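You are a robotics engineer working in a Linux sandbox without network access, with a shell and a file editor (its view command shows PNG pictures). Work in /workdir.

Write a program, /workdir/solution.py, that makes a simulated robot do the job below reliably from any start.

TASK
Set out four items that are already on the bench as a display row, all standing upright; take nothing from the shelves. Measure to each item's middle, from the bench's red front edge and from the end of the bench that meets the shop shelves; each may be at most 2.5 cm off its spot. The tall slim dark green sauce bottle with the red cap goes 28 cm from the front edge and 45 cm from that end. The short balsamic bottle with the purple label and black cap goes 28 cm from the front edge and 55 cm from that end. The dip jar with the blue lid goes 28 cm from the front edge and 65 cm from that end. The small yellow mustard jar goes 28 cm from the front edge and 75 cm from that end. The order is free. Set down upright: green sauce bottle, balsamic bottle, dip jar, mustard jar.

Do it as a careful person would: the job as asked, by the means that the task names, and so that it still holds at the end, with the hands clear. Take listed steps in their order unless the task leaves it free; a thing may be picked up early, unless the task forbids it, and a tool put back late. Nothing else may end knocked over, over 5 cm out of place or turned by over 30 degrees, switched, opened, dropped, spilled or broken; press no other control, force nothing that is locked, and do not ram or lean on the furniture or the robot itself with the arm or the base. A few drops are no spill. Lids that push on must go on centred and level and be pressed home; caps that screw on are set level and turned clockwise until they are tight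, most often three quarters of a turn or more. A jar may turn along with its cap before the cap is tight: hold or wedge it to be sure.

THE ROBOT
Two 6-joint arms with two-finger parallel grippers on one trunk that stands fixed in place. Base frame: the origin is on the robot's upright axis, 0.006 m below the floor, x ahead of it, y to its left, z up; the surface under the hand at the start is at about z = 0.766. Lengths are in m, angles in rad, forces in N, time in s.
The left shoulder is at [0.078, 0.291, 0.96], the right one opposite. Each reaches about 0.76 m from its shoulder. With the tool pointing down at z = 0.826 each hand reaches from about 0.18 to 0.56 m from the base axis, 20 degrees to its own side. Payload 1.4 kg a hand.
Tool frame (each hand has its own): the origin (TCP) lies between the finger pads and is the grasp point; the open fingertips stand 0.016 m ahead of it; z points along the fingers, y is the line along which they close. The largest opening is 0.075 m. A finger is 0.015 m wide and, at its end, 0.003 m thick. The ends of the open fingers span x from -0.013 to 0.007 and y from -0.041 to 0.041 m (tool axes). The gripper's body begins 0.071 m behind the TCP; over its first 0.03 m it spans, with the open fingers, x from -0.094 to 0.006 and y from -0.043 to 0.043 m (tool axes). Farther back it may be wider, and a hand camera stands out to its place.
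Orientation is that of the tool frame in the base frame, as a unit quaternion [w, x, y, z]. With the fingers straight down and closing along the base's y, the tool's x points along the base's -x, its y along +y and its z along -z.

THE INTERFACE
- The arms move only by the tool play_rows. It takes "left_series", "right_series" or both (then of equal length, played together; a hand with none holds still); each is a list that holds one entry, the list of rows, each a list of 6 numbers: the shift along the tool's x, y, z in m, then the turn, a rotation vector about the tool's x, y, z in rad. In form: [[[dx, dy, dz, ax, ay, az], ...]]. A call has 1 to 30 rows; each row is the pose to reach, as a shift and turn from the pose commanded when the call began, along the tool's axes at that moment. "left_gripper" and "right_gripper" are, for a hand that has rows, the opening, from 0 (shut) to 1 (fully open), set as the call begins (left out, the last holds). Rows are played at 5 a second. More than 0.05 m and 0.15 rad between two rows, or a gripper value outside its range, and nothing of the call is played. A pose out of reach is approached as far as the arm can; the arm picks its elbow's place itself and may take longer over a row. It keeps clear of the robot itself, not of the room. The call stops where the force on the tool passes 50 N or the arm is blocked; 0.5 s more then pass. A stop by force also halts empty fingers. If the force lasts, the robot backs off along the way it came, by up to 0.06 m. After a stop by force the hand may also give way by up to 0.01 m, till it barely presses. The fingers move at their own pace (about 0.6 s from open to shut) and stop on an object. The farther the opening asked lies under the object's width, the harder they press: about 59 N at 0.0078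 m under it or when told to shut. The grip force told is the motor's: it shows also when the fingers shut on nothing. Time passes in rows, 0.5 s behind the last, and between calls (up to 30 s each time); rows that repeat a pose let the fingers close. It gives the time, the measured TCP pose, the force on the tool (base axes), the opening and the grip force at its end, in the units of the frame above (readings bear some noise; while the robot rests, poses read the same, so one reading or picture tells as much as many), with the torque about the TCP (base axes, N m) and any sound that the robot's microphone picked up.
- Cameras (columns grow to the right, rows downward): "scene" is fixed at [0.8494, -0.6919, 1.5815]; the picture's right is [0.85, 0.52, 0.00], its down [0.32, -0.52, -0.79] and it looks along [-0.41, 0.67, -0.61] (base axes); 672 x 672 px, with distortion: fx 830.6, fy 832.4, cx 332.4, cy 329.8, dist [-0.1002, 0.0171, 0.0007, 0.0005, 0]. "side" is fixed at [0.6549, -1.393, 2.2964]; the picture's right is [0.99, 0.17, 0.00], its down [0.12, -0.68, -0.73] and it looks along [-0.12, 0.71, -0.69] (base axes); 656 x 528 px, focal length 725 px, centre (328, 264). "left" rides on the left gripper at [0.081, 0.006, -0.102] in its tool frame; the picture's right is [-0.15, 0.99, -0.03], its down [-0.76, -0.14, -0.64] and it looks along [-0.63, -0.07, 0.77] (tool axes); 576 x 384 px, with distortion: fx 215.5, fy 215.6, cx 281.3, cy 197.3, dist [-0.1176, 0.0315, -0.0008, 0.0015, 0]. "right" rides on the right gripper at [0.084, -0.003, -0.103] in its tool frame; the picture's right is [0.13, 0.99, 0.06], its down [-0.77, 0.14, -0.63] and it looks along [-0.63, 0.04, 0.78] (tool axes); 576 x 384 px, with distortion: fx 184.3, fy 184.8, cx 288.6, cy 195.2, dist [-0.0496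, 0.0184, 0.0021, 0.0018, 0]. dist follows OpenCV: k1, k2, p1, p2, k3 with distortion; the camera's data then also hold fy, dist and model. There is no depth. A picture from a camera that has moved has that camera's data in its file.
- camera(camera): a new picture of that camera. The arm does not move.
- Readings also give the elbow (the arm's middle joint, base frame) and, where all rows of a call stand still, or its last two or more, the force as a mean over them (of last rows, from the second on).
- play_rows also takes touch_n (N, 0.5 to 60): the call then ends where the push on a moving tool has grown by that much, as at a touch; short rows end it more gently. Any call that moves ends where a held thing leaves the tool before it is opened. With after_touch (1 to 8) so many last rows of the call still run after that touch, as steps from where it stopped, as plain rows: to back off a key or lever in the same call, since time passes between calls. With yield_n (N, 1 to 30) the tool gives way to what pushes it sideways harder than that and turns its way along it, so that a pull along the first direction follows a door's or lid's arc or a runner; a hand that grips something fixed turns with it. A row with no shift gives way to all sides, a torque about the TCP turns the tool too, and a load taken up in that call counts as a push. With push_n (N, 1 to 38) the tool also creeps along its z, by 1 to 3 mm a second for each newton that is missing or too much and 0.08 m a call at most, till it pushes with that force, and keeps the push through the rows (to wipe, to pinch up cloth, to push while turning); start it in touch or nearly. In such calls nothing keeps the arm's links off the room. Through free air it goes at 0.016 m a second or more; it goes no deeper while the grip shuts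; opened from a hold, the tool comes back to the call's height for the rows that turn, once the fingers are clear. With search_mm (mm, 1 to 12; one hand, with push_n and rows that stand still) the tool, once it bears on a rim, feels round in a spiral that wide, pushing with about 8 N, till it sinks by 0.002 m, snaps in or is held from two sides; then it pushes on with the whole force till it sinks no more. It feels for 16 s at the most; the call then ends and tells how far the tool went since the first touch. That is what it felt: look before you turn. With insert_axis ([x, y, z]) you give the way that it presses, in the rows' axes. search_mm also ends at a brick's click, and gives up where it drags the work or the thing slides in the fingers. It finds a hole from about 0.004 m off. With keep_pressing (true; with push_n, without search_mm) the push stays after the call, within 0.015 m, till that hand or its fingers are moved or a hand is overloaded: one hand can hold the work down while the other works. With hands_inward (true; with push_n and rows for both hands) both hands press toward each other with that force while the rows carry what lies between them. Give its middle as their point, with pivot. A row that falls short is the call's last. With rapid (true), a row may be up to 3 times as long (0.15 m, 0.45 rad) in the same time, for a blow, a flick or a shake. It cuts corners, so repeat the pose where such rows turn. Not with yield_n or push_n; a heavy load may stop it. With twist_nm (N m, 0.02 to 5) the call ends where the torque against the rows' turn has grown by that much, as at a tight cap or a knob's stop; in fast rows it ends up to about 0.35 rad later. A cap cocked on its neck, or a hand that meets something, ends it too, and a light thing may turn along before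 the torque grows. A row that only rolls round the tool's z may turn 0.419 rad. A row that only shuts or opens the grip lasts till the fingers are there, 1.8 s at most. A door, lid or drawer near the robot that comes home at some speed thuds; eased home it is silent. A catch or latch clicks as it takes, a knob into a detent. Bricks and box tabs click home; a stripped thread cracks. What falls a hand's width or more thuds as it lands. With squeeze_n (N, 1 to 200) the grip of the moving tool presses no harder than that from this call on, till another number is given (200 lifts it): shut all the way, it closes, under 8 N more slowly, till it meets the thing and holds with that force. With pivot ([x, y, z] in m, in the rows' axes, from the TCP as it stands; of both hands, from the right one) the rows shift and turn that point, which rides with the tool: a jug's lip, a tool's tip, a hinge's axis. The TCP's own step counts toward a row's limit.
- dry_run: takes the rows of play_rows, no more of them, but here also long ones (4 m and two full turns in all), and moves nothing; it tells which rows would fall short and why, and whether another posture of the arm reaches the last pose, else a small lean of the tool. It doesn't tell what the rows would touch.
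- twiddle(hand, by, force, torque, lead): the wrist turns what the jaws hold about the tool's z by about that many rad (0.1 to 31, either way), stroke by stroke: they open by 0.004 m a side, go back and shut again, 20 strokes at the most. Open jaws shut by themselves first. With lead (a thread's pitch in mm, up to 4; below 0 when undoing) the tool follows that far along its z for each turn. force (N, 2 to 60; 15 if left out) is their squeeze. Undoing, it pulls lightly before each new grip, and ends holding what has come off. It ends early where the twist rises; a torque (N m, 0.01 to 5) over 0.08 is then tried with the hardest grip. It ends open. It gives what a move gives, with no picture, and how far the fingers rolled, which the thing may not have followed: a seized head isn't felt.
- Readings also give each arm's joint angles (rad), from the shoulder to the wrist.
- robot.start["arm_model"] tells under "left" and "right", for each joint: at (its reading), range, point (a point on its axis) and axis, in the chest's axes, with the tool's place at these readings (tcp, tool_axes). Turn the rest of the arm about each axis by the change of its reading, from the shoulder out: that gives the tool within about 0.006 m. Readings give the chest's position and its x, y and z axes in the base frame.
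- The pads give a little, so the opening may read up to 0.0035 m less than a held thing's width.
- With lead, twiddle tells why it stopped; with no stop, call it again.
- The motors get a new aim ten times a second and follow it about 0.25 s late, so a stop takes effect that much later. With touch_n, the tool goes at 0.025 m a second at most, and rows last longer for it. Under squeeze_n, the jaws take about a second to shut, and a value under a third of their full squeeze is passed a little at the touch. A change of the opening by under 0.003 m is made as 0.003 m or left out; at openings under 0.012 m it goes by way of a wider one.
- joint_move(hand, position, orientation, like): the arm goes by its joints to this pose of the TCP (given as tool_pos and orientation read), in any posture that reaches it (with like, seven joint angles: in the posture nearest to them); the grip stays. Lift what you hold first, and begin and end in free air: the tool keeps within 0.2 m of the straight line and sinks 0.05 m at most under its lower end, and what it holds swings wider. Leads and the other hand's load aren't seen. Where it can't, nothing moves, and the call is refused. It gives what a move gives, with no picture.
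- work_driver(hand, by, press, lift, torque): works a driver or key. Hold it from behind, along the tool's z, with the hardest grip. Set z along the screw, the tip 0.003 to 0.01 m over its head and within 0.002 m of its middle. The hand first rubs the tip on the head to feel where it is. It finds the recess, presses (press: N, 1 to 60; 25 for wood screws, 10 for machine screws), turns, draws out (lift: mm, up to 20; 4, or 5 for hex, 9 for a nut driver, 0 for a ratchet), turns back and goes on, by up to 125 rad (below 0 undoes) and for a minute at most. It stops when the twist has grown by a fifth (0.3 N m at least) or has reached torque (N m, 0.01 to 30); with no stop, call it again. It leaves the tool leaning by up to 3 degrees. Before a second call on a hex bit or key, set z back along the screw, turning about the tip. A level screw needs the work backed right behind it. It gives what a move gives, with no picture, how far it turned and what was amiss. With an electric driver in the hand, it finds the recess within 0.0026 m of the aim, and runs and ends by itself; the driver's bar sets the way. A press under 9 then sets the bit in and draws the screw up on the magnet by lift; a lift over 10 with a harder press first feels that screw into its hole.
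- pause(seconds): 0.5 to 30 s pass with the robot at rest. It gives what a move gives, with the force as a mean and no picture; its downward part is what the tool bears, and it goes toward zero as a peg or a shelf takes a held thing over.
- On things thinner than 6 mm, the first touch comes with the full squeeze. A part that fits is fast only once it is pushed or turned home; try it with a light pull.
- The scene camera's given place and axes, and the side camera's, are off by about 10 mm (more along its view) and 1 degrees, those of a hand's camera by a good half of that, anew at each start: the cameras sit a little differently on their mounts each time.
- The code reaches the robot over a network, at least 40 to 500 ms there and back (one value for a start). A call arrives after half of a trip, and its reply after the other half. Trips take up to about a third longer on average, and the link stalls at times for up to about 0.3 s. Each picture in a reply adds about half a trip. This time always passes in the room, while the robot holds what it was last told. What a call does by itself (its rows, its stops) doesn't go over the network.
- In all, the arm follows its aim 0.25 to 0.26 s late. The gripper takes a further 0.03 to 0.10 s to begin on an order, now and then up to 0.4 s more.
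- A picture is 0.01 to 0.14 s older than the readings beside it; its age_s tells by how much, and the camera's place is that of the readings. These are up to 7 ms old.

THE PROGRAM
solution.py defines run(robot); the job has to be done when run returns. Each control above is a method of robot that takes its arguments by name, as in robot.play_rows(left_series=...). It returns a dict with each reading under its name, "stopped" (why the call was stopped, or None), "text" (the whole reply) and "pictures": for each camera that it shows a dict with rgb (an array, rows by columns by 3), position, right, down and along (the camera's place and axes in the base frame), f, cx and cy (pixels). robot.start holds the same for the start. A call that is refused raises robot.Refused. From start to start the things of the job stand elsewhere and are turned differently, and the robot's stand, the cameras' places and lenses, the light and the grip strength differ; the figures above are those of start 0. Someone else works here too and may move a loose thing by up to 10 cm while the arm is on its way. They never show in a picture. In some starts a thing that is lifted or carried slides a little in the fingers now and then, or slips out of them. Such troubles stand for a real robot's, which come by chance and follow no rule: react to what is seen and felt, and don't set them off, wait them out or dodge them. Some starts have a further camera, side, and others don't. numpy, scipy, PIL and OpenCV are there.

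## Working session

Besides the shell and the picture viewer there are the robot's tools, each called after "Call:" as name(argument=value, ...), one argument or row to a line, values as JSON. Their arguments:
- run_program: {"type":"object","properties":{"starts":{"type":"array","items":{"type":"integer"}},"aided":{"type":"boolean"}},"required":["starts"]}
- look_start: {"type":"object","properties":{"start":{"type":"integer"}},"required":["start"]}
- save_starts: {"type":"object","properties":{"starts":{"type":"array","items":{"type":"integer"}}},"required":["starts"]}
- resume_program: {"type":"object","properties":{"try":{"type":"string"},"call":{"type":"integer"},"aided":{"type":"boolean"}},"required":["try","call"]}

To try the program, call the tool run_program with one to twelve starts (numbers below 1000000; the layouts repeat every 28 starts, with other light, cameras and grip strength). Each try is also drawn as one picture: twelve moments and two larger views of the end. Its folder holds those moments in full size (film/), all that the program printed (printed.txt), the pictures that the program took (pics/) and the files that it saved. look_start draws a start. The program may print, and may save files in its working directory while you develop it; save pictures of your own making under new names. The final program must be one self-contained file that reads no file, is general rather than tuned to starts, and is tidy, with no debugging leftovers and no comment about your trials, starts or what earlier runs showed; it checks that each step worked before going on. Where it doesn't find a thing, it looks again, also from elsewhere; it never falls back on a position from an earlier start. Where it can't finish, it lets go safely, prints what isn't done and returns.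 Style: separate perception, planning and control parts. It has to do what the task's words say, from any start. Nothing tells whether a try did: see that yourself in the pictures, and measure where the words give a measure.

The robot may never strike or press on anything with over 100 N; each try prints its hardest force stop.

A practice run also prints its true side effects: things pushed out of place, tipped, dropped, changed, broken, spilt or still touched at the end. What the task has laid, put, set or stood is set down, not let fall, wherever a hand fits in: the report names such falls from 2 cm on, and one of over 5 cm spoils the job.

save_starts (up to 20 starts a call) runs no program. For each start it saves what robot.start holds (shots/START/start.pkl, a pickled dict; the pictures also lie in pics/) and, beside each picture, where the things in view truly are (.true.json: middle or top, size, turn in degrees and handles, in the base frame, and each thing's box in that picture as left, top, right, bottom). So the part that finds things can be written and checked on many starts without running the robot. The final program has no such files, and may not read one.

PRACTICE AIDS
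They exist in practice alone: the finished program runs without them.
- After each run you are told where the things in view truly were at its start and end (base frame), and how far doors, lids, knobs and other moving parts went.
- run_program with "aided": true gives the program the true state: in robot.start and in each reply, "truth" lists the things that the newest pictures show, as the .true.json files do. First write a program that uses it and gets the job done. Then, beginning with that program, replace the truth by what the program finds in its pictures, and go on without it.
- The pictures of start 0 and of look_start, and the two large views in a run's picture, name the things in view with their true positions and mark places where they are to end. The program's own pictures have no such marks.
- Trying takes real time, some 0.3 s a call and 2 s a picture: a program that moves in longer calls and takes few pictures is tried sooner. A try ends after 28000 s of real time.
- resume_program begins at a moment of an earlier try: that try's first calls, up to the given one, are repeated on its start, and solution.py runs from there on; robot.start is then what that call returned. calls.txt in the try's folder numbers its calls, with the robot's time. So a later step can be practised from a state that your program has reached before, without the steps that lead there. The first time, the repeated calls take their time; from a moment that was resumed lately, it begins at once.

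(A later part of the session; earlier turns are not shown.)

```bash
cd /workdir && cat src/a_models.py src/c_planning.py src/z_debug.py
```

```text
"""Sets out two bottles and two jars as a display row on the bench.

Models      shapes of the items, the bench and the arms
Perception  finds bench and items and corrects the cameras' poses
Planning    chooses order, hand, grip and ways that keep clear of all else
Control     moves the arms and checks each step
"""
import itertools
from collections import Counter
from dataclasses import dataclass

import cv2
import numpy as np
from scipy.ndimage import map_coordinates
from scipy.spatial.transform import Rotation

# ============================================================================
# Models
# ============================================================================

UP = np.array([0.0, 0.0, 1.0])
HANDS = ("left", "right")
FULL_OPENING = 0.075
ROUGH_BENCH_HEIGHT = 0.76
WHITE_BORDER = (0.008, -0.005)    # where the white top is seen to end, from the front edge and from the end


def unit(v):
    return v / (np.linalg.norm(v, axis=-1, keepdims=True) + 1e-12)


def length(v):
    return np.linalg.norm(v, axis=-1)


def turn(rotation_vector):
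    return Rotation.from_rotvec(rotation_vector).as_matrix()


def turn_vector(matrix):
    return Rotation.from_matrix(matrix).as_rotvec()


def level(angle):
    """The level unit vector(s) at this angle from the base's x."""
    return np.stack([np.cos(angle), np.sin(angle), np.zeros_like(angle)], -1)


def pose(axes, position):
    """4 x 4 pose(s) from axes (as columns) and position."""
    position = np.asarray(position, float)
    out = np.zeros(np.broadcast_shapes(axes.shape[:-2], position.shape[:-1]) + (4, 4))
    out[..., :3, :3], out[..., :3, 3], out[..., 3, 3] = axes, position, 1.0
    return out


def raised(poses, height):
    return pose(np.eye(3), height * UP) @ poses


def carry_points(poses, points):
    """Points given in a frame, expressed in the base frame for each of its poses."""
    return points @ np.swapaxes(poses[..., :3, :3], -1, -2) + poses[..., None, :3, 3]


def tool_pose(position, heading, lean):
    """Fingers closing level and leaning from straight down toward a heading."""
    heading, lean = np.broadcast_arrays(np.asarray(heading, float), np.asarray(lean, float))
    z = level(heading) * np.sin(lean)[..., None] - UP * np.cos(lean)[..., None]
    y = level(heading + np.pi / 2)
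    return pose(np.stack([np.cross(y, z), y, z], -1), position)


def grid(*axes):
    return np.stack(np.meshgrid(*axes, indexing="ij"), -1).reshape(-1, len(axes))


def around(reach, step):
    count = int(round(reach / step))
    return np.arange(-count, count + 1) * step


@dataclass(frozen=True)
class Item:
    """A body of revolution; heights count from its foot."""
    name: str
    spot: tuple          # from the front edge, from the end at the shelves
    profile: tuple       # (height, radius) from foot to top, without the clear glass
    bands: tuple         # (from height, to height, colour); the last one is the cap
    rings: tuple         # heights of the label's sharp edges
    grip_zones: tuple    # (from height, to height, width) where the sides are straight; the best first

    @property
    def height(self):
        return self.profile[-1][0]

    @property
    def radius(self):
        return max(radius for _, radius in self.profile)

    def radius_at(self, height):
        return np.interp(height, *np.transpose(self.profile))

    def distance(self, points):
        """Distance to the surface of points given from the foot; negative inside."""
        side = np.hypot(points[..., 0], points[..., 1]) - self.radius_at(points[..., 2])
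        over = points[..., 2] - self.height
        return np.where(over > 0, np.hypot(np.maximum(side, 0), over), np.maximum(side, over))


ITEMS = (
    Item("green sauce bottle", (0.28, 0.45),
         ((0.004, 0.017), (0.0139, 0.0197), (0.014, 0.0233), (0.09, 0.0233), (0.0901, 0.0197), (0.122, 0.0195),
          (0.165, 0.0093), (0.1739, 0.0115), (0.174, 0.0145), (0.1977, 0.0145)),
         ((0.03, 0.075, "pale"), (0.09, 0.15, "dark"), (0.18, 0.1977, "red")),
         (0.0842,), ((0.1, 0.116, 0.045), (0.184, 0.186, 0.028))),
    Item("balsamic bottle", (0.28, 0.55),
         ((0.005, 0.0208), (0.011, 0.0215), (0.092, 0.0215), (0.106, 0.0125),
          (0.1139, 0.013), (0.114, 0.014), (0.1367, 0.014)),
         ((0.012, 0.085, "purple"), (0.098, 0.1367, "dark")),
         (), ((0.07, 0.086, 0.043), (0.121, 0.123, 0.028))),
    Item("dip jar", (0.28, 0.65),
         ((0.005, 0.0285), (0.012, 0.0314), (0.066, 0.0318), (0.08, 0.029),
          (0.0829, 0.029), (0.083, 0.0308), (0.1035, 0.0308)),
         ((0.008, 0.072, "peach"), (0.087, 0.1035, "blue")),
         (0.021, 0.058), ((0.055, 0.067, 0.062),)),
    Item("mustard jar", (0.28, 0.75),
         ((0.002, 0.0235), (0.011, 0.0269), (0.053, 0.0269), (0.067, 0.0222),
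          (0.0739, 0.023), (0.074, 0.0249), (0.087, 0.0249)),
         ((0.008, 0.058, "yellow"), (0.075, 0.087, "yellow")),
         (0.0205, 0.0505), ((0.046, 0.052, 0.052),)),
)


@dataclass
class Bench:
    """The white top's front corner at the shelves, and the heading from the front edge inward."""
    corner: np.ndarray
    heading: float

    def point(self, from_front, from_end):
        return (self.corner + np.multiply.outer(from_front, level(self.heading))
                + np.multiply.outer(from_end, level(self.heading - np.pi / 2)))

    def spot(self, item):
        return self.point(*np.subtract(item.spot, WHITE_BORDER))

    def measures(self, points):
        """Distances from the front edge and from the end."""
        return (points - self.corner) @ level(self.heading - np.array([0, np.pi / 2])).T


def block(near, far, spacing=0.012):
    """Points on the faces of a tapered box; each end is (z, x from, x to, y from, y to)."""
    near, far = np.array(near, float), np.array(far, float)
    sizes = [abs(far[0] - near[0])] + [max(abs(e[k + 1] - e[k]) for e in (near, far)) for k in (1, 3)]
    shares = grid(*[np.linspace(0, 1, int(size / spacing) + 2) for size in sizes])
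    shares = shares[((shares == 0) | (shares == 1)).any(1)]
    z, x0, x1, y0, y1 = (near + shares[:, :1] * (far - near)).T
    return np.stack([x0 + shares[:, 1] * (x1 - x0), y0 + shares[:, 2] * (y1 - y0), z], -1)


def hand_shape(opening, camera):
    """The convex parts of a hand in its tool frame; the camera and its stalk come last."""
    gap = opening / 2
    sections = [(0.017, -0.002, 0.006, gap, gap + 0.003), (-0.012, -0.026, 0.006, gap, gap + 0.008),
                (-0.052, -0.054, 0.008, gap, gap + 0.026)]
    root = (-0.094, 0.008, gap, gap + 0.027)
    finger = [block(*sections[:2]), block(*sections[1:], 0.016), block((-0.052, *root), (-0.068, *root), 0.018)]
    x, y, z = camera
    prisms = [(-0.062, -0.095, -0.094, 0.006, -0.045, 0.045), (-0.095, -0.2, -0.076, -0.012, -0.032, 0.032),
              (z - 0.003, z - 0.02, -0.012, x, y - 0.006, y + 0.006),
              (z + 0.008, z - 0.028, x - 0.01, x + 0.026, y - 0.014, y + 0.014)]
    return (finger + [part * [1, -1, 1] for part in finger]
            + [block((front, *section), (back, *section), 0.025) for front, back, *section in prisms])


class ArmModel:
    """Closed-form postures of an arm: a turning base, three parallel joints and a wrist."""

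    LINK_RADIUS = 0.045

    def __init__(self, start, hand):
        model = start["arm_model"][hand]
        chest = pose(np.transpose(start["chest axes"]), start["chest position"])
        points = carry_points(chest, np.array(model["point"]))
        axes = np.array(model["axis"]) @ chest[:3, :3].T
        tool = chest @ pose(np.transpose(model["tool_axes"]), model["tcp"])
        wrist = points[6] + axes[6] * (axes[6] @ (points[5] - points[6]))
        self.base = np.append(points[0, :2], points[1, 2])
        self.shoulder_offset = length(points[1] - self.base)
        self.wrist_in_tool = (wrist - tool[:3, 3]) @ tool[:3, :3]
        links = np.diff([points[1], points[3], points[4], wrist], axis=0)
        self.links = length(links)
        outward = unit((points[4] - self.base) * [1, 1, 0])
        pitches = np.arctan2(-links[:, 2], links @ outward)
        self.zeros = np.array(model["at"])[[1, 3, 4]] - np.diff(pitches, prepend=0)
        self.ranges = np.array(model["range"])[[1, 3, 4]]

    def heading_to(self, point):
        return np.arctan2(point[..., 1] - self.base[1], point[..., 0] - self.base[0])

    def posture(self, tools):
        """For tool poses: shoulder, elbow, forearm's end, wrist and wrist motor; and the
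        angle left to the nearest joint limit, which is negative out of reach."""
        upper, fore, last = self.links
        wrist = tools[..., :3, :3] @ self.wrist_in_tool + tools[..., :3, 3]
        outward = level(self.heading_to(wrist))
        across = np.cross(UP, outward)
        sideways = np.sum(tools[..., :3, 2] * across, -1)
        pointing = unit(tools[..., :3, 2] - sideways[..., None] * across)
        shoulder = self.base + self.shoulder_offset * outward
        end = wrist - last * pointing
        span = length(end - shoulder)
        slope = np.arctan2(shoulder[..., 2] - end[..., 2], np.sum((end - shoulder) * outward, -1))
        first = slope - np.arccos(np.clip((upper**2 + span**2 - fore**2) / (2 * upper * span), -1, 1))
        bend = np.arccos(np.clip((span**2 - upper**2 - fore**2) / (2 * upper * fore), -1, 1))
        third = np.arctan2(-pointing[..., 2], np.sum(pointing * outward, -1))
        angles = np.stack([first, bend, third - first - bend], -1) + self.zeros
        roll = np.arccos(np.clip(np.sum(tools[..., :3, 1] * across, -1), -1, 1))
        slack = np.minimum(angles - self.ranges[:, 0], self.ranges[:, 1] - angles).min(-1)
        slack = np.min([slack, bend - 0.35, 1.2 - np.abs(np.arcsin(sideways)), 1.5 - roll], 0)
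        elbow = shoulder + upper * (np.cos(first)[..., None] * outward - np.sin(first)[..., None] * UP)
        motor = wrist + 0.06 * np.cross(pointing, across)
        return np.stack([shoulder, elbow, end, wrist, motor], -2), slack


# ============================================================================
# Planning
# ============================================================================

LEANS = np.radians([25, 35, 45, 55, 65, 72])
SWIVELS = np.radians(around(60, 10))
FINGER_DEPTH = 0.048      # how far an item may reach in behind the TCP
STAND_OFF = 0.1           # from where the hand goes in, and to where it draws back
LIFTS = (0.012, 0.05, 0.12, 0.22)
LEAST_CLEARANCE = 0.004
AMPLE_CLEARANCE = 0.04
IMPOSSIBLE = 1000.0
DECK_FRONT, DECK_BELOW_SHOULDER = 0.168, 0.09

# Per hand: x, y, height over the bench, heading and lean in degrees. The hands rest at the first.
LOOKOUTS = (
    {"left": (0.27, 0.45, 0.27, -5, 8), "right": (0.27, -0.36, 0.27, 20, 10)},
    {"left": (0.29, 0.2, 0.28, 0, 8), "right": (0.29, -0.12, 0.28, 10, 8)},
    {"left": (0.34, 0.36, 0.29, -40, 22), "right": (0.34, -0.26, 0.29, 45, 22)},
    {"left": (0.33, 0.5, 0.28, 15, 10), "right": (0.3, 0.0, 0.28, 25, 15)},
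)


def lookout_pose(lookout, hand, bench_height):
    x, y, height, heading, lean = lookout[hand]
    return tool_pose([x, y, bench_height + height], *np.radians([heading, lean]))


def densify(poses, step, angle):
    """The way through the poses in short steps, without the first pose."""
    steps = []
    for start, end in zip(poses[:-1], poses[1:]):
        move, rotation = end[:3, 3] - start[:3, 3], turn_vector(end[:3, :3] @ start[:3, :3].T)
        count = int(max(length(move) / step, length(rotation) / angle)) + 1
        shares = np.arange(1, count + 1)[:, None] / count
        steps.append(pose(turn(shares * rotation) @ start[:3, :3], start[:3, 3] + shares * move))
    return np.concatenate(steps)


def risk(clearance, slack):
    """The cost of passing things this closely with this little left to the joints' limits."""
    cost = (np.maximum(AMPLE_CLEARANCE - clearance, 0) / 0.01) ** 2 + (np.maximum(0.25 - slack, 0) / 0.12) ** 2
    return np.where((clearance < LEAST_CLEARANCE) | (slack < 0.03), IMPOSSIBLE, cost)


@dataclass(frozen=True)
class Grip:
    item: Item
    hand: str
    lean: float
    height: float
    width: float
    cost: float

    def tool(self, foot, heading, back=0.0):
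        """The tool's pose on the item standing at `foot`, or that far back on its way in."""
        way_in = tool_pose(foot, heading, min(self.lean, np.radians(40)))[..., :3, 2]
        return tool_pose(foot + self.height * UP - np.asarray(back)[..., None] * way_in, heading, self.lean)


def grips(item):
    """All grips that leave room for the item's top under the gripper's body."""
    for hand, lean, (rank, (low, high, width)) in itertools.product(HANDS, LEANS, enumerate(item.grip_zones)):
        room = (FINGER_DEPTH - item.radius_at(item.height) * np.sin(lean)) / np.cos(lean)
        height = max(low, item.height - room)
        if height <= high:
            yield Grip(item, hand, lean, height, width, 8 * rank + 2 * (lean - np.radians(35)) ** 2)


@dataclass
class Transfer:
    """One item's move: the heading at the pick, and the places and headings it is carried through."""
    grip: Grip
    feet: np.ndarray
    headings: np.ndarray
    lift: float


class Planner:
    def __init__(self, models, cameras, bench):
        self.models, self.bench = models, bench
        self.shapes = {hand: np.vstack(hand_shape(FULL_OPENING, cameras[hand])) for hand in HANDS}
        self.rests = {hand: lookout_pose(LOOKOUTS[0], hand, bench.corner[2]) for hand in HANDS}
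        self.known, self.failures = {}, Counter()

    def grip_cost(self, grip):
        """A grip that has failed more than once gives way to others."""
        return grip.cost + 6 * max(self.failures[grip] - 1, 0)

    def room_to_item(self, hand, tools, item, foot):
        joints = self.models[hand].posture(tools)[0]
        points = carry_points(tools, self.shapes[hand])
        return np.minimum(item.distance(points - foot).min(-1),
                          item.distance(joints - foot).min(-1) - ArmModel.LINK_RADIUS)

    def room_to_fixtures(self, hand, tools):
        """Clearance to the bench, the robot's deck and shoulder and the resting hand; and the joints' slack."""
        model = self.models[hand]
        points = carry_points(tools, self.shapes[hand])
        deck = np.maximum(points[..., 0] - DECK_FRONT, points[..., 2] - model.base[2] + DECK_BELOW_SHOULDER)
        shoulder = length((points - model.base)[..., :2]) - 0.06
        resting = self.rests[HANDS[hand == "left"]][:2, 3]
        room = [points[..., 2] - self.bench.corner[2] + 0.005, deck, shoulder, length(points[..., :2] - resting) - 0.17]
        return np.min(room, (0, -1)), model.posture(tools)[1]

    def room(self, hand, tools, feet):
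        room, slack = self.room_to_fixtures(hand, tools)
        for item, foot in feet.items():
            room = np.minimum(room, self.room_to_item(hand, tools, item, foot))
        return room, slack

    def stances(self, grip, foot, others):
        """The headings from which the hand may go to an item at `foot`, and their costs."""
        headings = self.models[grip.hand].heading_to(foot) + SWIVELS
        tools = grip.tool(foot, headings[:, None], np.linspace(0, STAND_OFF, 5))
        known = self.known.setdefault((grip, *foot), {})
        if not known:
            known[None] = [values.min(1) for values in self.room_to_fixtures(grip.hand, tools)]
        room, slack = known[None]
        usable = risk(room, slack) < IMPOSSIBLE
        room = room.copy()
        for item, place in others.items() if usable.any() else ():
            if (item, *place) not in known:
                known[(item, *place)] = self.room_to_item(grip.hand, tools[usable], item, place).min(1)
            room[usable] = np.minimum(room[usable], known[(item, *place)])
        return headings, risk(room, slack) + 2 * SWIVELS ** 2

    def ranked_grips(self, item, target, feet):
        """(cost, grip) for moving an item to the target, the cheapest first."""
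        others = without(feet, item)
        if any(length(target - foot) < item.radius + other.radius + 0.015 for other, foot in others.items()):
            return []
        ends = (feet[item], target)
        costs = [(self.grip_cost(grip) + sum(self.stances(grip, foot, others)[1].min() for foot in ends), grip)
                 for grip in grips(item)]
        return sorted([pair for pair in costs if pair[0] < IMPOSSIBLE], key=lambda pair: pair[0])

    def move_cost(self, item, target, feet):
        ranked = self.ranked_grips(item, target, feet)
        return ranked[0][0] if ranked else IMPOSSIBLE

    def cost_beginning_with(self, item, pending, feet):
        """The cost of the best order of the pending items that begins with this one."""
        target = self.bench.spot(item)
        rest, after = [other for other in pending if other is not item], {**feet, item: target}
        return self.move_cost(item, target, feet) + min(
            [self.cost_beginning_with(other, rest, after) for other in rest], default=0.0)

    def carry(self, grip, target, feet, lift):
        """The best way to carry an item at this height, by one point between; gives (cost, transfer)."""
        item, others = grip.item, without(feet, grip.item)
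        ends = []
        for foot in (feet[item], target):
            headings, costs = self.stances(grip, foot, others)
            ends.append((headings[np.argmin(costs)], costs.min()))
        (first, first_cost), (last, last_cost) = ends
        detours = grid(around(0.12, 0.04), around(0.12, 0.04), [0], around(0.6, 0.3))
        start, end = np.append(feet[item], first), np.append(target, last)
        between = (start + end) / 2 + detours
        limits = np.max([self.bench.measures(feet[item]), (0.29, 0.85)], 0)
        between = between[(self.bench.measures(between[:, :3]) <= limits).all(1)]
        shares = np.linspace(0, 1, 9)[1:, None]
        ways = np.concatenate([start + shares * (between[:, None] - start),
                               between[:, None] + shares * (end - between[:, None])], 1)
        room, slack = self.room(grip.hand, grip.tool(ways[..., :3] + lift * UP, ways[..., 3]), others)
        for other, foot in others.items():
            gap = length(ways[..., :2] - foot[:2]) - item.radius - other.radius
            room = np.minimum(room, np.maximum(gap + LEAST_CLEARANCE, lift - other.height))
        risks = risk(room, slack)
        scale = [1, 1, 1, 0.1]
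        costs = risks.max(1) + 2 * risks.mean(1) + 8 * sum(length((between - at) * scale) for at in (start, end))
        way = np.array([start, between[np.argmin(costs)], end])
        return costs.min() + first_cost + last_cost + self.grip_cost(grip), Transfer(grip, way[:, :3], way[:, 3], lift)

    def transfer(self, item, target, feet, lift):
        options = [self.carry(grip, target, feet, lift) for _, grip in self.ranked_grips(item, target, feet)[:3]]
        cost, best = min(options, key=lambda pair: pair[0], default=(IMPOSSIBLE, None))
        trace("plan", item.name, lift, cost, best and (best.grip.hand, np.degrees(best.grip.lean), best.grip.height, np.degrees(best.headings), self.bench.measures(best.feet).ravel()))
        return best if cost < IMPOSSIBLE else None

    def moves_aside(self, pending, feet):
        """(item, free place) such that some item can go to its spot afterward, the cheapest first."""
        options = []
        for item in pending:
            for place in self.bench.point(*grid([0.11, 0.18], np.arange(0.36, 0.9, 0.07)).T):
                cost = self.move_cost(item, place, feet)
                if cost < IMPOSSIBLE:
                    cost += min(self.move_cost(other, self.bench.spot(other), {**feet, item: place})
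                                for other in pending)
                if cost < IMPOSSIBLE:
                    options.append((cost, item, place))
        return [option[1:] for option in sorted(options, key=lambda option: option[0])[:4]]

    def moves_to_spots(self, pending, feet):
        order = sorted(pending, key=lambda item: self.cost_beginning_with(item, pending, feet))
        return [(item, self.bench.spot(item)) for item in order]

    def next_transfer(self, pending, feet):
        """The next move, carried as low as can be; an item is set aside only if none can go to its spot."""
        self.known = {}
        for list_moves in (self.moves_to_spots, self.moves_aside):
            for lift, (item, target) in itertools.product(LIFTS, list_moves(pending, feet)):
                transfer = self.transfer(item, target, feet, lift)
                if transfer:
                    return transfer
        return None

    def way_to_rest(self, hand, tool, feet):
        """Poses that lead an empty hand from among the items up and to its rest."""
        lowest = carry_points(tool, self.shapes[hand])[:, 2].min()
        rise = max(self.bench.corner[2] + max(item.height for item in ITEMS) + 0.035 - lowest, 0.0)
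        inward = -level(self.models[hand].heading_to(tool[:3, 3]))
        options = []
        for back, aside in itertools.product((0.0, 0.04, 0.08, -0.04), (0.0, 0.05, -0.05)):
            above = pose(tool[:3, :3], tool[:3, 3] + rise * UP + back * inward + aside * np.cross(UP, inward))
            way = [tool, above, self.rests[hand]]
            room, slack = self.room(hand, densify(way, 0.02, 0.15), feet)
            options.append((risk(room, slack).mean() + abs(back) + abs(aside), way))
        trace("way", min(o[0] for o in options))
        return min(options, key=lambda option: option[0])[1]


# ---- development only ----
import pickle
np.set_printoptions(precision=3, suppress=True, linewidth=220)
NAMES = ['green chilli sauce bottle', 'balsamic bottle', 'burger dip jar', 'mustard jar']
CAPS = ['green chilli sauce cap', 'balsamic cap', 'burger dip lid', 'mustard lid']
_LINES = []
QUIET = [False]
NO_SIDE = False


def trace(*a):
    if a[0] == 'state':
        a = ('state', a[1].corner, round(np.degrees(a[1].heading), 2), *[f[:2] for f in a[2].values()], 'bench', *[a[1].measures(f) for f in a[2].values()])
    line = ' '.join('%.3f' % x if isinstance(x, (float, np.floating)) else str(x) for x in a)
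    _LINES.append(line)
    if not QUIET[0]: print(line)


class _Spy:
    def __init__(self, robot):
        self.r, self.start, self.Refused = robot, robot.start, robot.Refused
        if NO_SIDE:
            self.start = dict(self.start, pictures={k: v for k, v in self.start['pictures'].items() if k != 'side'})
        self.log = [('start', {}, self.start)]
        self.last = {}

    def __getattr__(self, name):
        def call(**kw):
            r = getattr(self.r, name)(**kw)
            keep = dict(r, pictures={c: {k: v for k, v in p.items() if k != 'rgb'} for c, p in r.get('pictures', {}).items()})
            for c, p in r.get('pictures', {}).items():
                keep['pictures'][c]['jpg'] = cv2.imencode('.jpg', p['rgb'], [cv2.IMWRITE_JPEG_QUALITY, 96, cv2.IMWRITE_JPEG_SAMPLING_FACTOR, cv2.IMWRITE_JPEG_SAMPLING_FACTOR_444])[1]
            self.log.append((name, kw, keep))
            n = len(self.log) - 1
            if name == 'camera':
                trace('#%d' % n, 'camera', kw['camera'])
            else:
                hs = [h for h in HANDS if h + '_series' in kw] or HANDS
                extra = [l for l in r['text'].split('\n') if not l.startswith(('t:', 'left_', 'right_', 'chest', 'left joints', 'right joints'))]
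                trace('#%d' % n, 't', r['t'], {k: round(v, 2) for k, v in kw.items() if isinstance(v, (int, float))}, *[x for h in hs for x in (h, len(kw.get(h + '_series', [[]])[0]), r[h + '_tool_pos'], 'F', r.get(h + '_mean force', r[h + '_force']), 'w', str(r[h + '_gripper_width']), str(r[h + '_finger_force']))], 'STOP ' + str(r['stopped']) if r['stopped'] else '', *extra)
            T = {t['name']: t for t in r.get('truth', [])}
            for a, c in zip(NAMES, CAPS):
                if a in T and (T[a]['centre'], T[a]['tilt']) != self.last.get(a):
                    self.last[a] = (T[a]['centre'], T[a]['tilt'])
                    trace('      TRUE', a, T[a]['centre'], 'tilt', T[a]['tilt'], 'foot', T[a]['foot_top_z'][0], 'cap', T.get(c, {}).get('centre'))
            return r
        return call


_run = run


def run(robot):
    import builtins
    QUIET[0] = True
    spy = _Spy(robot)
    def tee(*a):
        _LINES.append('PRINT ' + ' '.join(map(str, a))); builtins.print(*a)
    globals()['print'] = tee
    try:
        _run(spy)
    finally:
        pickle.dump(spy.log, open('log.pkl', 'wb'))
        open('trace.txt', 'w').write('\n'.join(_LINES) + '\n')
```

```bash
cd /workdir && cat src/b_perception.py
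```

```text
# ============================================================================
# Perception
# ============================================================================

def ramp(values, zero_at, one_at):
    return np.clip((values - zero_at) / (one_at - zero_at), 0, 1)


def colour_maps(balanced):
    """How well each pixel of a picture, scaled so that the bench is 1, fits each colour."""
    r, g, b = np.moveaxis(np.log(balanced + 0.03), -1, 0)
    rg, bg, light = r - g, b - g, balanced.mean(-1)
    tint = np.hypot(rg, bg)
    return {
        "red": ramp(np.minimum(rg, rg - bg), 0.55, 0.9),
        "reddish": ramp(np.minimum(rg, rg - bg), 0.08, 0.4),
        "blue": ramp(np.minimum(bg, bg - rg), 0.6, 1.0),
        "yellow": ramp(bg, -0.1, -0.25) * ramp(rg, 0.28, 0.18) * ramp(rg, -0.12, -0.04) * ramp(bg, -1.3, -1.0),
        "purple": ramp(bg, 0.12, 0.25) * ramp(bg, 0.95, 0.75) * ramp(rg, 0.0, 0.08) * ramp(bg - rg, 0.0, 0.08),
        "peach": ramp(rg, 0.04, 0.15) * ramp(rg, 0.95, 0.75) * ramp(bg, 0.04, -0.04),
        "dark": ramp(light, 0.55, 0.35) * ramp(tint, 0.4, 0.25),
        "pale": ramp(light, 0.22, 0.4) * ramp(tint, 0.25, 0.12),
        "bench": ramp(light, 0.5, 0.7) * ramp(tint, 0.14, 0.07),
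    }


class View:
    """One picture and its camera. `shift` corrects the camera's given pose: a turn about
    `pivot` and a move, expected to be as large as `spread`."""

    def __init__(self, picture, pivot=None, mount_error=0.0):
        self.rgb = picture["rgb"].astype(np.float32)
        self.size = np.array(self.rgb.shape[1::-1])
        self.focal = np.array([picture["f"], picture.get("fy", picture["f"])])
        self.centre = np.array([picture["cx"], picture["cy"]])
        self.lens = np.array(picture.get("dist", np.zeros(5)), float)
        axes = np.transpose([picture["right"], picture["down"], picture["along"]])
        self.given = pose(turn(turn_vector(axes)), picture["position"] + mount_error)
        self.pivot = self.given[:3, 3] if pivot is None else pivot
        self.spread = np.repeat([0.015, 0.01] if pivot is None else [0.05, 0.005], 3)
        self.shift = np.zeros(6)
        self.robot_depth = np.full(self.rgb.shape[:2], 100, np.float32)
        self.colours, self.tones = {}, None
        squares = np.linspace(0, 2.4, 100) ** 2
        bent = np.sqrt(squares) * np.polyval([*self.lens[[4, 1, 0]], 1], squares)
        self.widest = squares[np.argmax(np.append(np.diff(bent), -1) < 0)]

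    def camera(self, shift=None):
        shift = self.shift if shift is None else shift
        rotation = cv2.Rodrigues(shift[:3])[0]
        return (rotation @ self.given[:3, :3],
                self.pivot + rotation @ (self.given[:3, 3] - self.pivot) + shift[3:])

    def fix(self, shift):
        """Takes a known correction as final."""
        self.given, self.spread = pose(*self.camera(shift)), np.full(6, 1e-6)

    @property
    def eye(self):
        return self.camera()[1]

    def project(self, points, shift=None):
        """Pixels of points; far outside the picture for those that the lens can't see."""
        axes, eye = self.camera(shift)
        local = (points - eye) @ axes
        depth = np.maximum(local[..., 2], 1e-4)
        x, y = local[..., 0] / depth, local[..., 1] / depth
        square = x * x + y * y
        k1, k2, p1, p2, k3 = self.lens
        radial = 1 + square * (k1 + square * (k2 + square * k3))
        bent = np.stack([x * radial + 2 * p1 * x * y + p2 * (square + 2 * x * x),
                         y * radial + 2 * p2 * x * y + p1 * (square + 2 * y * y)], -1)
        return np.where((square < self.widest)[..., None], bent * self.focal + self.centre, -1e4)

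    def lookup(self, points):
        """Array indices of points, and whether each is in the picture and not behind the robot."""
        pixels = np.rint(self.project(points)).astype(int)
        kept = np.clip(pixels, 3, self.size - 4)
        index = (kept[..., 1], kept[..., 0])
        return index, (pixels == kept).all(-1) & (length(points - self.eye) < self.robot_depth[index])

    def colour_at(self, colour, points):
        index, seen = self.lookup(points)
        return self.colours[colour][index] * seen, seen

    def cover(self, parts):
        """Notes what the convex parts of the robot hide."""
        for part in sorted(parts, key=lambda points: -length(points.mean(0) - self.eye)):
            pixels = self.project(part)
            pixels = pixels[pixels[:, 0] > -1e4]
            if len(pixels) > 2:
                hull = cv2.convexHull(np.rint(pixels).astype(np.int32))
                cv2.fillConvexPoly(self.robot_depth, hull, float(length(part.mean(0) - self.eye)))
        self.robot_depth = cv2.erode(self.robot_depth, np.ones((7, 7), np.uint8))

    def balance(self, bench_points):
        """Takes the bench's top as white and sorts the pixels by colour."""
        smooth = cv2.GaussianBlur(self.rgb, (0, 0), 1.0)
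        index, seen = self.lookup(bench_points)
        samples = smooth[index][seen] if seen.sum() > 20 else smooth.reshape(-1, 3)
        light = samples.sum(1)
        white = np.maximum(np.median(samples[light >= np.percentile(light, 60)], 0), 1)
        self.colours = colour_maps(smooth / white)
        self.tones = np.sqrt(cv2.GaussianBlur(self.rgb, (0, 0), 0.7) / white)

    def tones_at(self, pixels):
        return np.stack([map_coordinates(self.tones[..., k], [pixels[..., 1], pixels[..., 0]],
                                         order=1, mode="nearest") for k in range(3)], -1)

    def trace(self, points, tangents):
        """Pixels of an outline, with the directions along and across it."""
        pixels = self.project(points)
        along = unit(self.project(points + 1e-4 * tangents) - pixels)
        return pixels, along, along[..., ::-1] * [1, -1]

    def edge_strength(self, points, tangents, width=1.2):
        """How clearly the picture has an edge within `width` pixels of each point of an outline, 0 to 1."""
        pixels, _, across = self.trace(points, tangents)
        step = length(self.tones_at(pixels + width * across) - self.tones_at(pixels - width * across))
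        return step / (step + 0.12)

    def edges_near(self, points, tangents, reach):
        """Seeks the picture's edge across each point of an outline, within `reach` pixels.
        Gives which points have one, its pixel, and the direction across it."""
        pixels, along, across = self.trace(points, tangents)
        steps = around(reach + 1, 0.5)
        spots = (pixels[:, None, None] + steps[:, None, None] * across[:, None, None]
                 + around(1, 1)[:, None] * along[:, None, None])
        tones = self.tones_at(spots).mean(2)
        slope = length(tones[:, 2:] - tones[:, :-2])
        before, middle, after = slope[:, :-2], slope[:, 1:-1], slope[:, 2:]
        peaks = middle * (middle >= before) * (middle > after)
        best = (np.arange(len(points)), np.argmax(peaks / (1 + (steps[2:-2] / reach) ** 2), 1))
        curve = np.minimum(before[best] - 2 * middle[best] + after[best], -1e-9)
        offset = steps[2:-2][best[1]] + 0.25 * (before[best] - after[best]) / curve
        found = (peaks[best] > 0.018) & self.lookup(points)[1]
        return found, (pixels + offset[:, None] * across)[found], across[found]


def hidden_by(item, foot, points, eye, margin):
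    """Whether the sight line to each point passes through an item grown by `margin`."""
    ray = unit(eye - points)
    nearest = np.sum((foot - points)[..., :2] * ray[..., :2], -1) / (1.001 - ray[..., 2] ** 2)
    lower = np.minimum(nearest, (foot[2] + item.height - 0.003 - points[..., 2]) / np.maximum(ray[..., 2], 1e-3))
    hidden = np.zeros(points.shape[:-1], bool)
    for run in (nearest, lower):
        hidden |= (run > 0.004) & (item.distance(points + run[..., None] * ray - foot) < margin)
    return hidden


def outline(item, eye):
    """Points of an item's outline and rings as seen from `eye` (both from its foot), and their tangents."""
    profile = np.array(item.profile)
    distance, facing = np.hypot(*eye[:2]), np.arctan2(eye[1], eye[0])
    rise, flare = np.diff(profile, axis=0).T
    limit = (profile[:-1, 1] + flare / rise * (eye[2] - profile[:-1, 0])) / distance
    points, tangents = [], []
    for k in np.flatnonzero((np.abs(limit) < 1) & (rise > 0.005)):
        count = int(rise[k] / 0.005) + 1
        shares = (np.arange(count)[:, None] + 0.5) / count
        for side in level(facing + np.array([1, -1]) * np.arccos(limit[k])):
            run = side * flare[k] + UP * rise[k]
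            points.append(side * profile[k, 1] + UP * profile[k, 0] + shares * run)
            tangents.append(np.tile(unit(run), (count, 1)))
    limit = np.concatenate([[2], limit, [-2 if eye[2] > item.height else 2]])
    circles = [(*profile[k], limit[k], limit[k + 1]) for k in (0, len(profile) - 2, len(profile) - 1)]
    circles += [(height, item.radius_at(height), 0.5, 2) for height in item.rings]
    for height, radius, below, above in circles:
        angles = np.arange(0, 2 * np.pi, 0.005 / radius)
        angles = facing + angles[(np.cos(angles) > below) != (np.cos(angles) > above)]
        points.append(level(angles) * radius + UP * height)
        tangents.append(level(angles + np.pi / 2))
    points, tangents = np.concatenate(points), np.concatenate(tangents)
    sight = points[:, None] + unit(eye - points)[:, None] * np.arange(0.004, 0.12, 0.004)[:, None]
    free = item.distance(sight).min(1) > -0.0005
    return points[free], tangents[free]


def likeness(view, item, feet, others, tilts=np.eye(3)):
    """For each place of the foot: how well the picture shows the item's coloured bands there
    and not beside them (0 to 1), and the share of the item that is in sight."""
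    toward = unit((view.eye - feet) * [1, 1, 0])
    frames = pose(tilts @ np.stack([toward, np.cross(UP, toward), np.broadcast_to(UP, toward.shape)], -1), feet)

    def share(colour, local):
        points = carry_points(frames, local)
        fit, seen = view.colour_at(colour, points)
        for other, foot in others.items():
            seen = seen & ~hidden_by(other, foot, points, view.eye, 0.002)
        return (fit * seen).sum(1) / np.maximum(seen.sum(1), 1), seen.mean(1)

    logs, sights = [], []
    for low, high, colour in item.bands:
        heights, angles = grid(np.linspace(low, high, 6)[1:-1], np.radians([-55, -25, 0, 25, 55])).T
        on = level(angles) * item.radius_at(heights)[:, None] + UP * heights[:, None]
        heights, angles = grid(np.linspace(low, high, 4), np.radians([-90, 90])).T
        beside = level(angles) * (item.radius_at(heights)[:, None] + 0.007) + UP * heights[:, None]
        if high == item.height:
            rim = item.radius_at(high)
            if view.eye[2] > feet[0, 2] + high + 0.03:
                on = np.vstack([on, level(np.arange(12) * np.pi / 6) * 0.7 * rim + UP * high])
            beside = np.vstack([beside, level(np.radians([120, 150, 180, 210, 240])) * (rim + 0.005)
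                                + UP * (high + 0.006)])
        inside, sight = share(colour, on)
        contrast = inside if colour == "pale" else inside * (1 - 0.8 * share(colour, beside)[0])
        logs.append(np.log(contrast + 0.02))
        sights.append(sight)
    weights = ramp(np.array(sights), 0.1, 0.5)
    unknown = np.log(0.2)
    return np.exp(np.mean(weights * logs + (1 - weights) * unknown, 0)), np.mean(sights, 0)


def visible_outline(view, item, foot, others):
    """The part of an item's outline, from its foot, that the other items leave in sight."""
    points, tangents = outline(item, view.eye - foot)
    free = np.ones(len(points), bool)
    for other, place in others.items():
        free &= ~hidden_by(other, place, foot + points, view.eye, 0.004)
    return points[free], tangents[free]


def find_item(view, item, feet, others):
    """The best of the given places for an item's foot, drawn to the picture's edges, and its likeness."""
    best = feet[np.argmax(likeness(view, item, feet, others)[0])]
    toward = unit((view.eye - best) * [1, 1, 0])
    points, tangents = visible_outline(view, item, best, others)
    if len(points) < 10:
        return best, 0.0
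    feet = best + grid(around(0.036, 0.002), around(0.009, 0.0015)) @ [toward, np.cross(UP, toward)]
    scores, _ = likeness(view, item, feet, others)
    points = feet[:, None] + points
    edges = np.where(view.lookup(points)[1], view.edge_strength(points, tangents), 0.4).mean(1)
    best = np.argmax(scores * edges ** 3)
    return feet[best], scores[best]


def find_edge(view, middle, heading, half, reach, swing, beyond):
    """Seeks a straight border of the bench's top within `reach` of `middle` and `swing` of the
    inward `heading`. `beyond` names its colour, if it has one. Gives points on it, or None."""
    width = 2.5 * length(middle - view.eye) / view.focal[0]
    offsets, headings = grid(around(reach, 0.003), heading + around(swing, 0.012)).T
    inward = level(headings)[:, None]
    points = (middle + offsets[:, None, None] * inward
              + np.linspace(-half, half, 40)[:, None] * level(headings + np.pi / 2)[:, None])
    inner = np.minimum(view.colour_at("bench", points + 1.5 * width * inward)[0],
                       view.colour_at("bench", points + 0.025 * inward)[0])
    if beyond:
        support = inner * view.colour_at(beyond, points - 0.6 * width * inward)[0]
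    else:
        index, seen = view.lookup(points - width * inward)
        drop = length(view.tones[view.lookup(points + width * inward)[0]] - view.tones[index])
        support = inner * seen * ramp(drop, 0.05, 0.2) * view.colour_at("bench", points + 0.08 * inward)[0]
    best = np.argmax(support.sum(1))
    good = support[best] > 0.4
    return points[best][good] if good.sum() >= 10 else None


def finger_outline():
    """Points on the outline of the open fingers' ends as their camera sees it (tool frame),
    and for each the direction out of the finger."""
    gap = FULL_OPENING / 2
    z = np.linspace(-0.015, 0.014, 12)
    inner = np.stack([np.interp(z, [-0.018, 0, 0.015], [-0.0295, -0.0175, -0.004]), np.full_like(z, gap), z], -1)
    z = np.linspace(-0.045, 0.014, 18)
    outer = np.stack([np.full_like(z, 0.006), np.interp(z, [-0.048, -0.012, 0.015], [0.061, 0.045, 0.04]), z], -1)
    points = np.vstack([inner, outer, [[0.005, 0.039, 0.017]] * 5])
    outward = np.array([[-0.8, 0, 0.6]] * len(inner) + [[0, 0.95, 0.3]] * len(outer) + [[0.6, 0, 0.8]] * 5)
    outward[:len(inner)] += [0, -0.7, 0]
    return np.vstack([points, points * [1, -1, 1]]), np.vstack([outward, outward * [1, -1, 1]])


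def find_mount_error(views, tools):
    """How far a hand's camera sits from its given place (tool axes), from where the open fingers show."""
    points, outward = finger_outline()
    best = np.zeros(3)
    for reach, step in ((0.016, 0.002), (0.003, 0.0005)):
        errors = best + grid(*[around(reach, step)] * 3)
        contrasts = []
        for view, tool in zip(views, tools):
            outside, inside = [
                view.tones_at(view.project(carry_points(tool, points + side * outward - errors[:, None]))).mean(-1)
                for side in (0.0008 + step / 2, -0.0008 - step / 2)]
            contrasts.append(outside - inside)
        best = errors[np.argmax(np.mean(contrasts, (0, 2)))]
    return best


@dataclass
class Sighting:
    """Edge points in a view that belong to an item, or to the bench if `item` is None."""
    view: View
    item: Item
    points: np.ndarray   # from the item's foot, or the bench's two measures
    pixels: np.ndarray
    across: np.ndarray


def sight_item(view, item, foot, others, reach):
    points, tangents = visible_outline(view, item, foot, others)
    found, pixels, across = view.edges_near(foot + points, tangents, reach)
    return [Sighting(view, item, points[found], pixels, across)] if found.sum() >= 12 else []


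def sight_border(view, bench, side, points, reach):
    """The border of the white top near the given points; side 0 is the front, 1 the end."""
    inward = level(bench.heading - side * np.pi / 2)
    points = points[view.colour_at("bench", points + 0.025 * inward)[0] > 0.4]
    points = points[view.lookup(points)[1] & view.lookup(points - 0.01 * inward)[1]]
    if len(points) < 6:
        return []
    pixels, _, across = view.trace(points, unit(points[-1] - points[0]))
    across *= np.sign(np.sum(across * (view.project(points - 0.002 * inward) - pixels), -1))[:, None]
    steps = around(reach + 3, 0.25)
    green = view.tones_at(pixels[:, None] + steps[:, None] * across[:, None])[..., 1] ** 2
    white, darkest = green[:, :6].mean(1), green.min(1)
    offset = steps[np.argmax(green < (white + darkest)[:, None] / 2, 1)] - 0.125
    found = (darkest < 0.75 * white) & (np.abs(offset) <= reach)
    measures = bench.measures(points) * [side, 1 - side]
    pixels = pixels + offset[:, None] * across
    return [Sighting(view, None, measures[found], pixels[found], across[found])] if found.sum() >= 6 else []


def adjust(sightings, bench, feet, views, items, with_bench, tolerances):
    """Fits the given views' shifts, the given items' feet and, if asked, the bench to the sightings.
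    `items` maps each item to its expected foot and the spread of that; `tolerances` are the
    misfits in pixels beyond which an edge point counts less, one for each round."""
    size = itertools.count(4)
    slots = {key: [next(size) for _ in range(2 if key in items else 6)] for key in [*items, *views]}
    state = np.concatenate([bench.corner, [bench.heading], *[feet[item][:2] for item in items],
                            *[view.shift for view in views]])
    expected = np.concatenate([state[:4], *[foot[:2] for foot, _ in items.values()], np.zeros(6 * len(views))])
    spread = np.concatenate([[0.3, 0.3, 0.05, 0.5] if with_bench else [1e-7] * 4,
                             *[[s, s] for _, s in items.values()], *[view.spread for view in views]])

    def misfit(seen, x):
        if seen.item is None:
            points = Bench(x[:3], x[3]).point(*seen.points.T)
        elif seen.item in items:
            points = seen.points + [*x[slots[seen.item]], x[2]]
        else:
            points = seen.points + feet[seen.item]
        pixels = seen.view.project(points, x[slots[seen.view]] if seen.view in slots else None)
        return np.sum((pixels - seen.pixels) * seen.across, -1)

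    for tolerance in tolerances:
        normal, pull = np.diag(spread ** -2.0), (expected - state) / spread ** 2
        for seen in sightings:
            columns = [0, 1, 2, 3] + slots.get(seen.item, []) + slots.get(seen.view, [])
            off = misfit(seen, state)
            slopes = np.array([misfit(seen, state + 1e-6 * nudge) - off
                               for nudge in np.eye(len(state))[columns]]) / 1e-6
            weights = (np.abs(off) < 200) * min(2, 40 / len(off)) / (1 + (off / tolerance) ** 2)
            normal[np.ix_(columns, columns)] += slopes * weights @ slopes.T
            pull[columns] -= slopes * weights @ off
        state = state + np.linalg.solve(normal, pull)
    if with_bench:
        bench.corner, bench.heading = state[:3], state[3]
    for item in items:
        feet[item] = np.append(state[slots[item]], state[2])
    for view in views:
        view.shift = state[slots[view]]
    return [misfit(seen, state) for seen in sightings]


def without(feet, item):
    return {other: foot for other, foot in feet.items() if other is not item}


def agreed_place(finds, tolerance):
    """Of (view, foot, likeness), those that agree with the best supported one."""
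    finds = [find for find in finds if find[2] > 0.45]
    groups = [[b for b in finds if length(a[1] - b[1]) < tolerance] for a in finds]
    best = max(groups, key=lambda group: sum(score ** 3 for _, _, score in group), default=[])
    return best if sum(score ** 3 for _, _, score in best) > 0.17 else []


def find_bench(views):
    """A rough bench from the views' own findings of its red front edge and its end at the
    shelves, which is on the robot's left; and these findings as (view, side, points)."""
    borders = []
    for view in views:
        front = find_edge(view, np.array([0.25, 0.1, ROUGH_BENCH_HEIGHT]), 0, 0.45, 0.15, 0.3, "reddish")
        if front is None:
            continue
        borders.append((view, 0, front))
        run = unit(front[-1] - front[0])
        heading = np.arctan2(-run[0], run[1])
        middle = front[0] + run * (0.65 - front[0, 1]) / run[1] + 0.18 * level(heading)
        end = find_edge(view, middle, heading - np.pi / 2, 0.17, 0.25, 0.12, None)
        if end is not None:
            borders.append((view, 1, end))
    fronts, ends = [[points for _, side, points in borders if side == k] for k in (0, 1)]
    if not ends:
        return None, []
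    heading = np.median([np.arctan2(p[0, 0] - p[-1, 0], p[-1, 1] - p[0, 1]) for p in fronts])
    bench = Bench(ROUGH_BENCH_HEIGHT * UP, heading)
    bench.corner = bench.point(np.median(bench.measures(np.vstack(fronts))[:, 0]),
                               np.median(bench.measures(np.vstack(ends))[:, 1]))
    return bench, [(view, side, points) for view, side, points in borders
                   if abs(np.median(bench.measures(points)[:, side])) < 0.12]


def search_area(bench):
    """Places on the bench's top where an item is looked for."""
    return bench.point(*grid(np.arange(0.0, 0.45, 0.01), np.arange(0.15, 1.1, 0.01)).T)


def survey(views, known_bench=None):
    """Finds the items, and the bench unless it is known, and corrects the views' poses.
    Gives the bench (None if not found) and the feet of the items seen standing."""
    rough, borders = find_bench(views)
    bench = known_bench or rough
    if bench is None:
        return None, {}
    sightings = [seen for view, side, points in borders for seen in sight_border(view, bench, side, points, 5)]
    feet = {}
    for item in ITEMS:
        finds = agreed_place([(view, *find_item(view, item, search_area(bench), {})) for view in views], 0.1)
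        if finds:
            feet[item] = np.median([foot for _, foot, _ in finds], 0)
            sightings += [seen for view, foot, _ in finds for seen in sight_item(view, item, foot, {}, 3)]
    loose = {item: (foot, 0.1) for item, foot in feet.items()}
    adjust(sightings, bench, feet, views, loose, bench is rough, (30, 15, 8, 4, 2, 1, 1))
    for reach in (4, 2.5):
        sightings = []
        for view in views:
            sightings += sight_border(view, bench, 0, bench.point(0, np.arange(0.01, 1.2, 0.012)), reach)
            sightings += sight_border(view, bench, 1, bench.point(np.arange(0.015, 0.4, 0.006), 0), reach)
            for item, foot in feet.items():
                if likeness(view, item, foot[None], without(feet, item))[0][0] > 0.35:
                    sightings += sight_item(view, item, foot, without(feet, item), reach)
        survey.last = sightings, adjust(sightings, bench, feet, views, loose, bench is rough, (1.5, 1, 0.7, 0.7))
    return bench, feet


def match_pose(view, item, feet, farther):
    """Closes in on an item's pose by ever narrower swarms of guesses, each two tilts and three
    shifts, beginning so much farther from the camera. Gives (score, likeness, pose)."""
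    others, middle = without(feet, item), item.height / 2 * UP
    away = unit((feet[item] - view.eye) * [1, 1, 0])
    axes = np.array([away, np.cross(UP, away), UP])
    usual = np.array([0.04, 0.04, 0.012, 0.012, 0.012])
    mean, covariance = np.array([0, 0, farther, 0, 0]), np.diag(usual * [1.2, 1, 0.4, 1.1, 1.2]) ** 2
    random = np.random.default_rng(0)
    for count, width in zip((3000, 1000, *[400] * 6), (4, 3, 2.5, 2, 1.5, 1.2, 1, 1)):
        guesses = random.multivariate_normal(mean, covariance, count)
        tilts = turn(guesses[:, :2] @ axes[:2])
        poses = pose(tilts, feet[item] + middle + guesses[:, 2:] @ axes - tilts @ middle)
        points, tangents = visible_outline(view, item, feet[item] + mean[2:] @ axes, others)
        if len(points) < 20:
            return -np.inf, 0.0, None
        points = carry_points(poses, points)
        edges = np.where(view.lookup(points)[1], view.edge_strength(points, tangents, width), 0.4).mean(1)
        colours, _ = likeness(view, item, poses[:, :3, 3], others, tilts)
        scores = np.log(colours) + 4 * np.log(edges + 1e-6) - 0.02 * np.sum((guesses / usual) ** 2, 1)
        best = np.argsort(-scores)[:40]
        mean, covariance = guesses[best].mean(0), 1.5 * np.cov(guesses[best].T)
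    return scores[best[0]], colours[best[0]], poses[best[0]]


def look_closely(view, item, feet):
    """An item's pose (foot and upright axis) in the frame of the hand's readings, from that
    hand's camera; None if it doesn't stand near its known place."""
    matches = [match_pose(view, item, feet, farther) for farther in (-0.015, -0.003, 0.009, 0.021)]
    score, colours, found = max(matches, key=lambda match: match[0])
    trace("close", item.name, "score", score, "colours", colours, found is not None and 1000 * (found[:3, 3] - feet[item]))
    return found if colours > 0.25 else None


def anything_moved(views, bench, feet, items):
    """Whether a corrected view clearly shows one of these items away from its known place."""
    for view, item in itertools.product(views, items):
        foot, others = feet[item], without(feet, item)
        place, score = find_item(view, item, search_area(bench), others)
        away = length(place - foot) > 0.035 or abs((place - foot) @ unit(np.cross(UP, view.eye - foot))) > 0.012
        if away and score > max(0.45, likeness(view, item, foot[None], others)[0][0] + 0.15):
            trace("moved?", item.name, place - foot, score, likeness(view, item, foot[None], others))
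            return True
    return False
```

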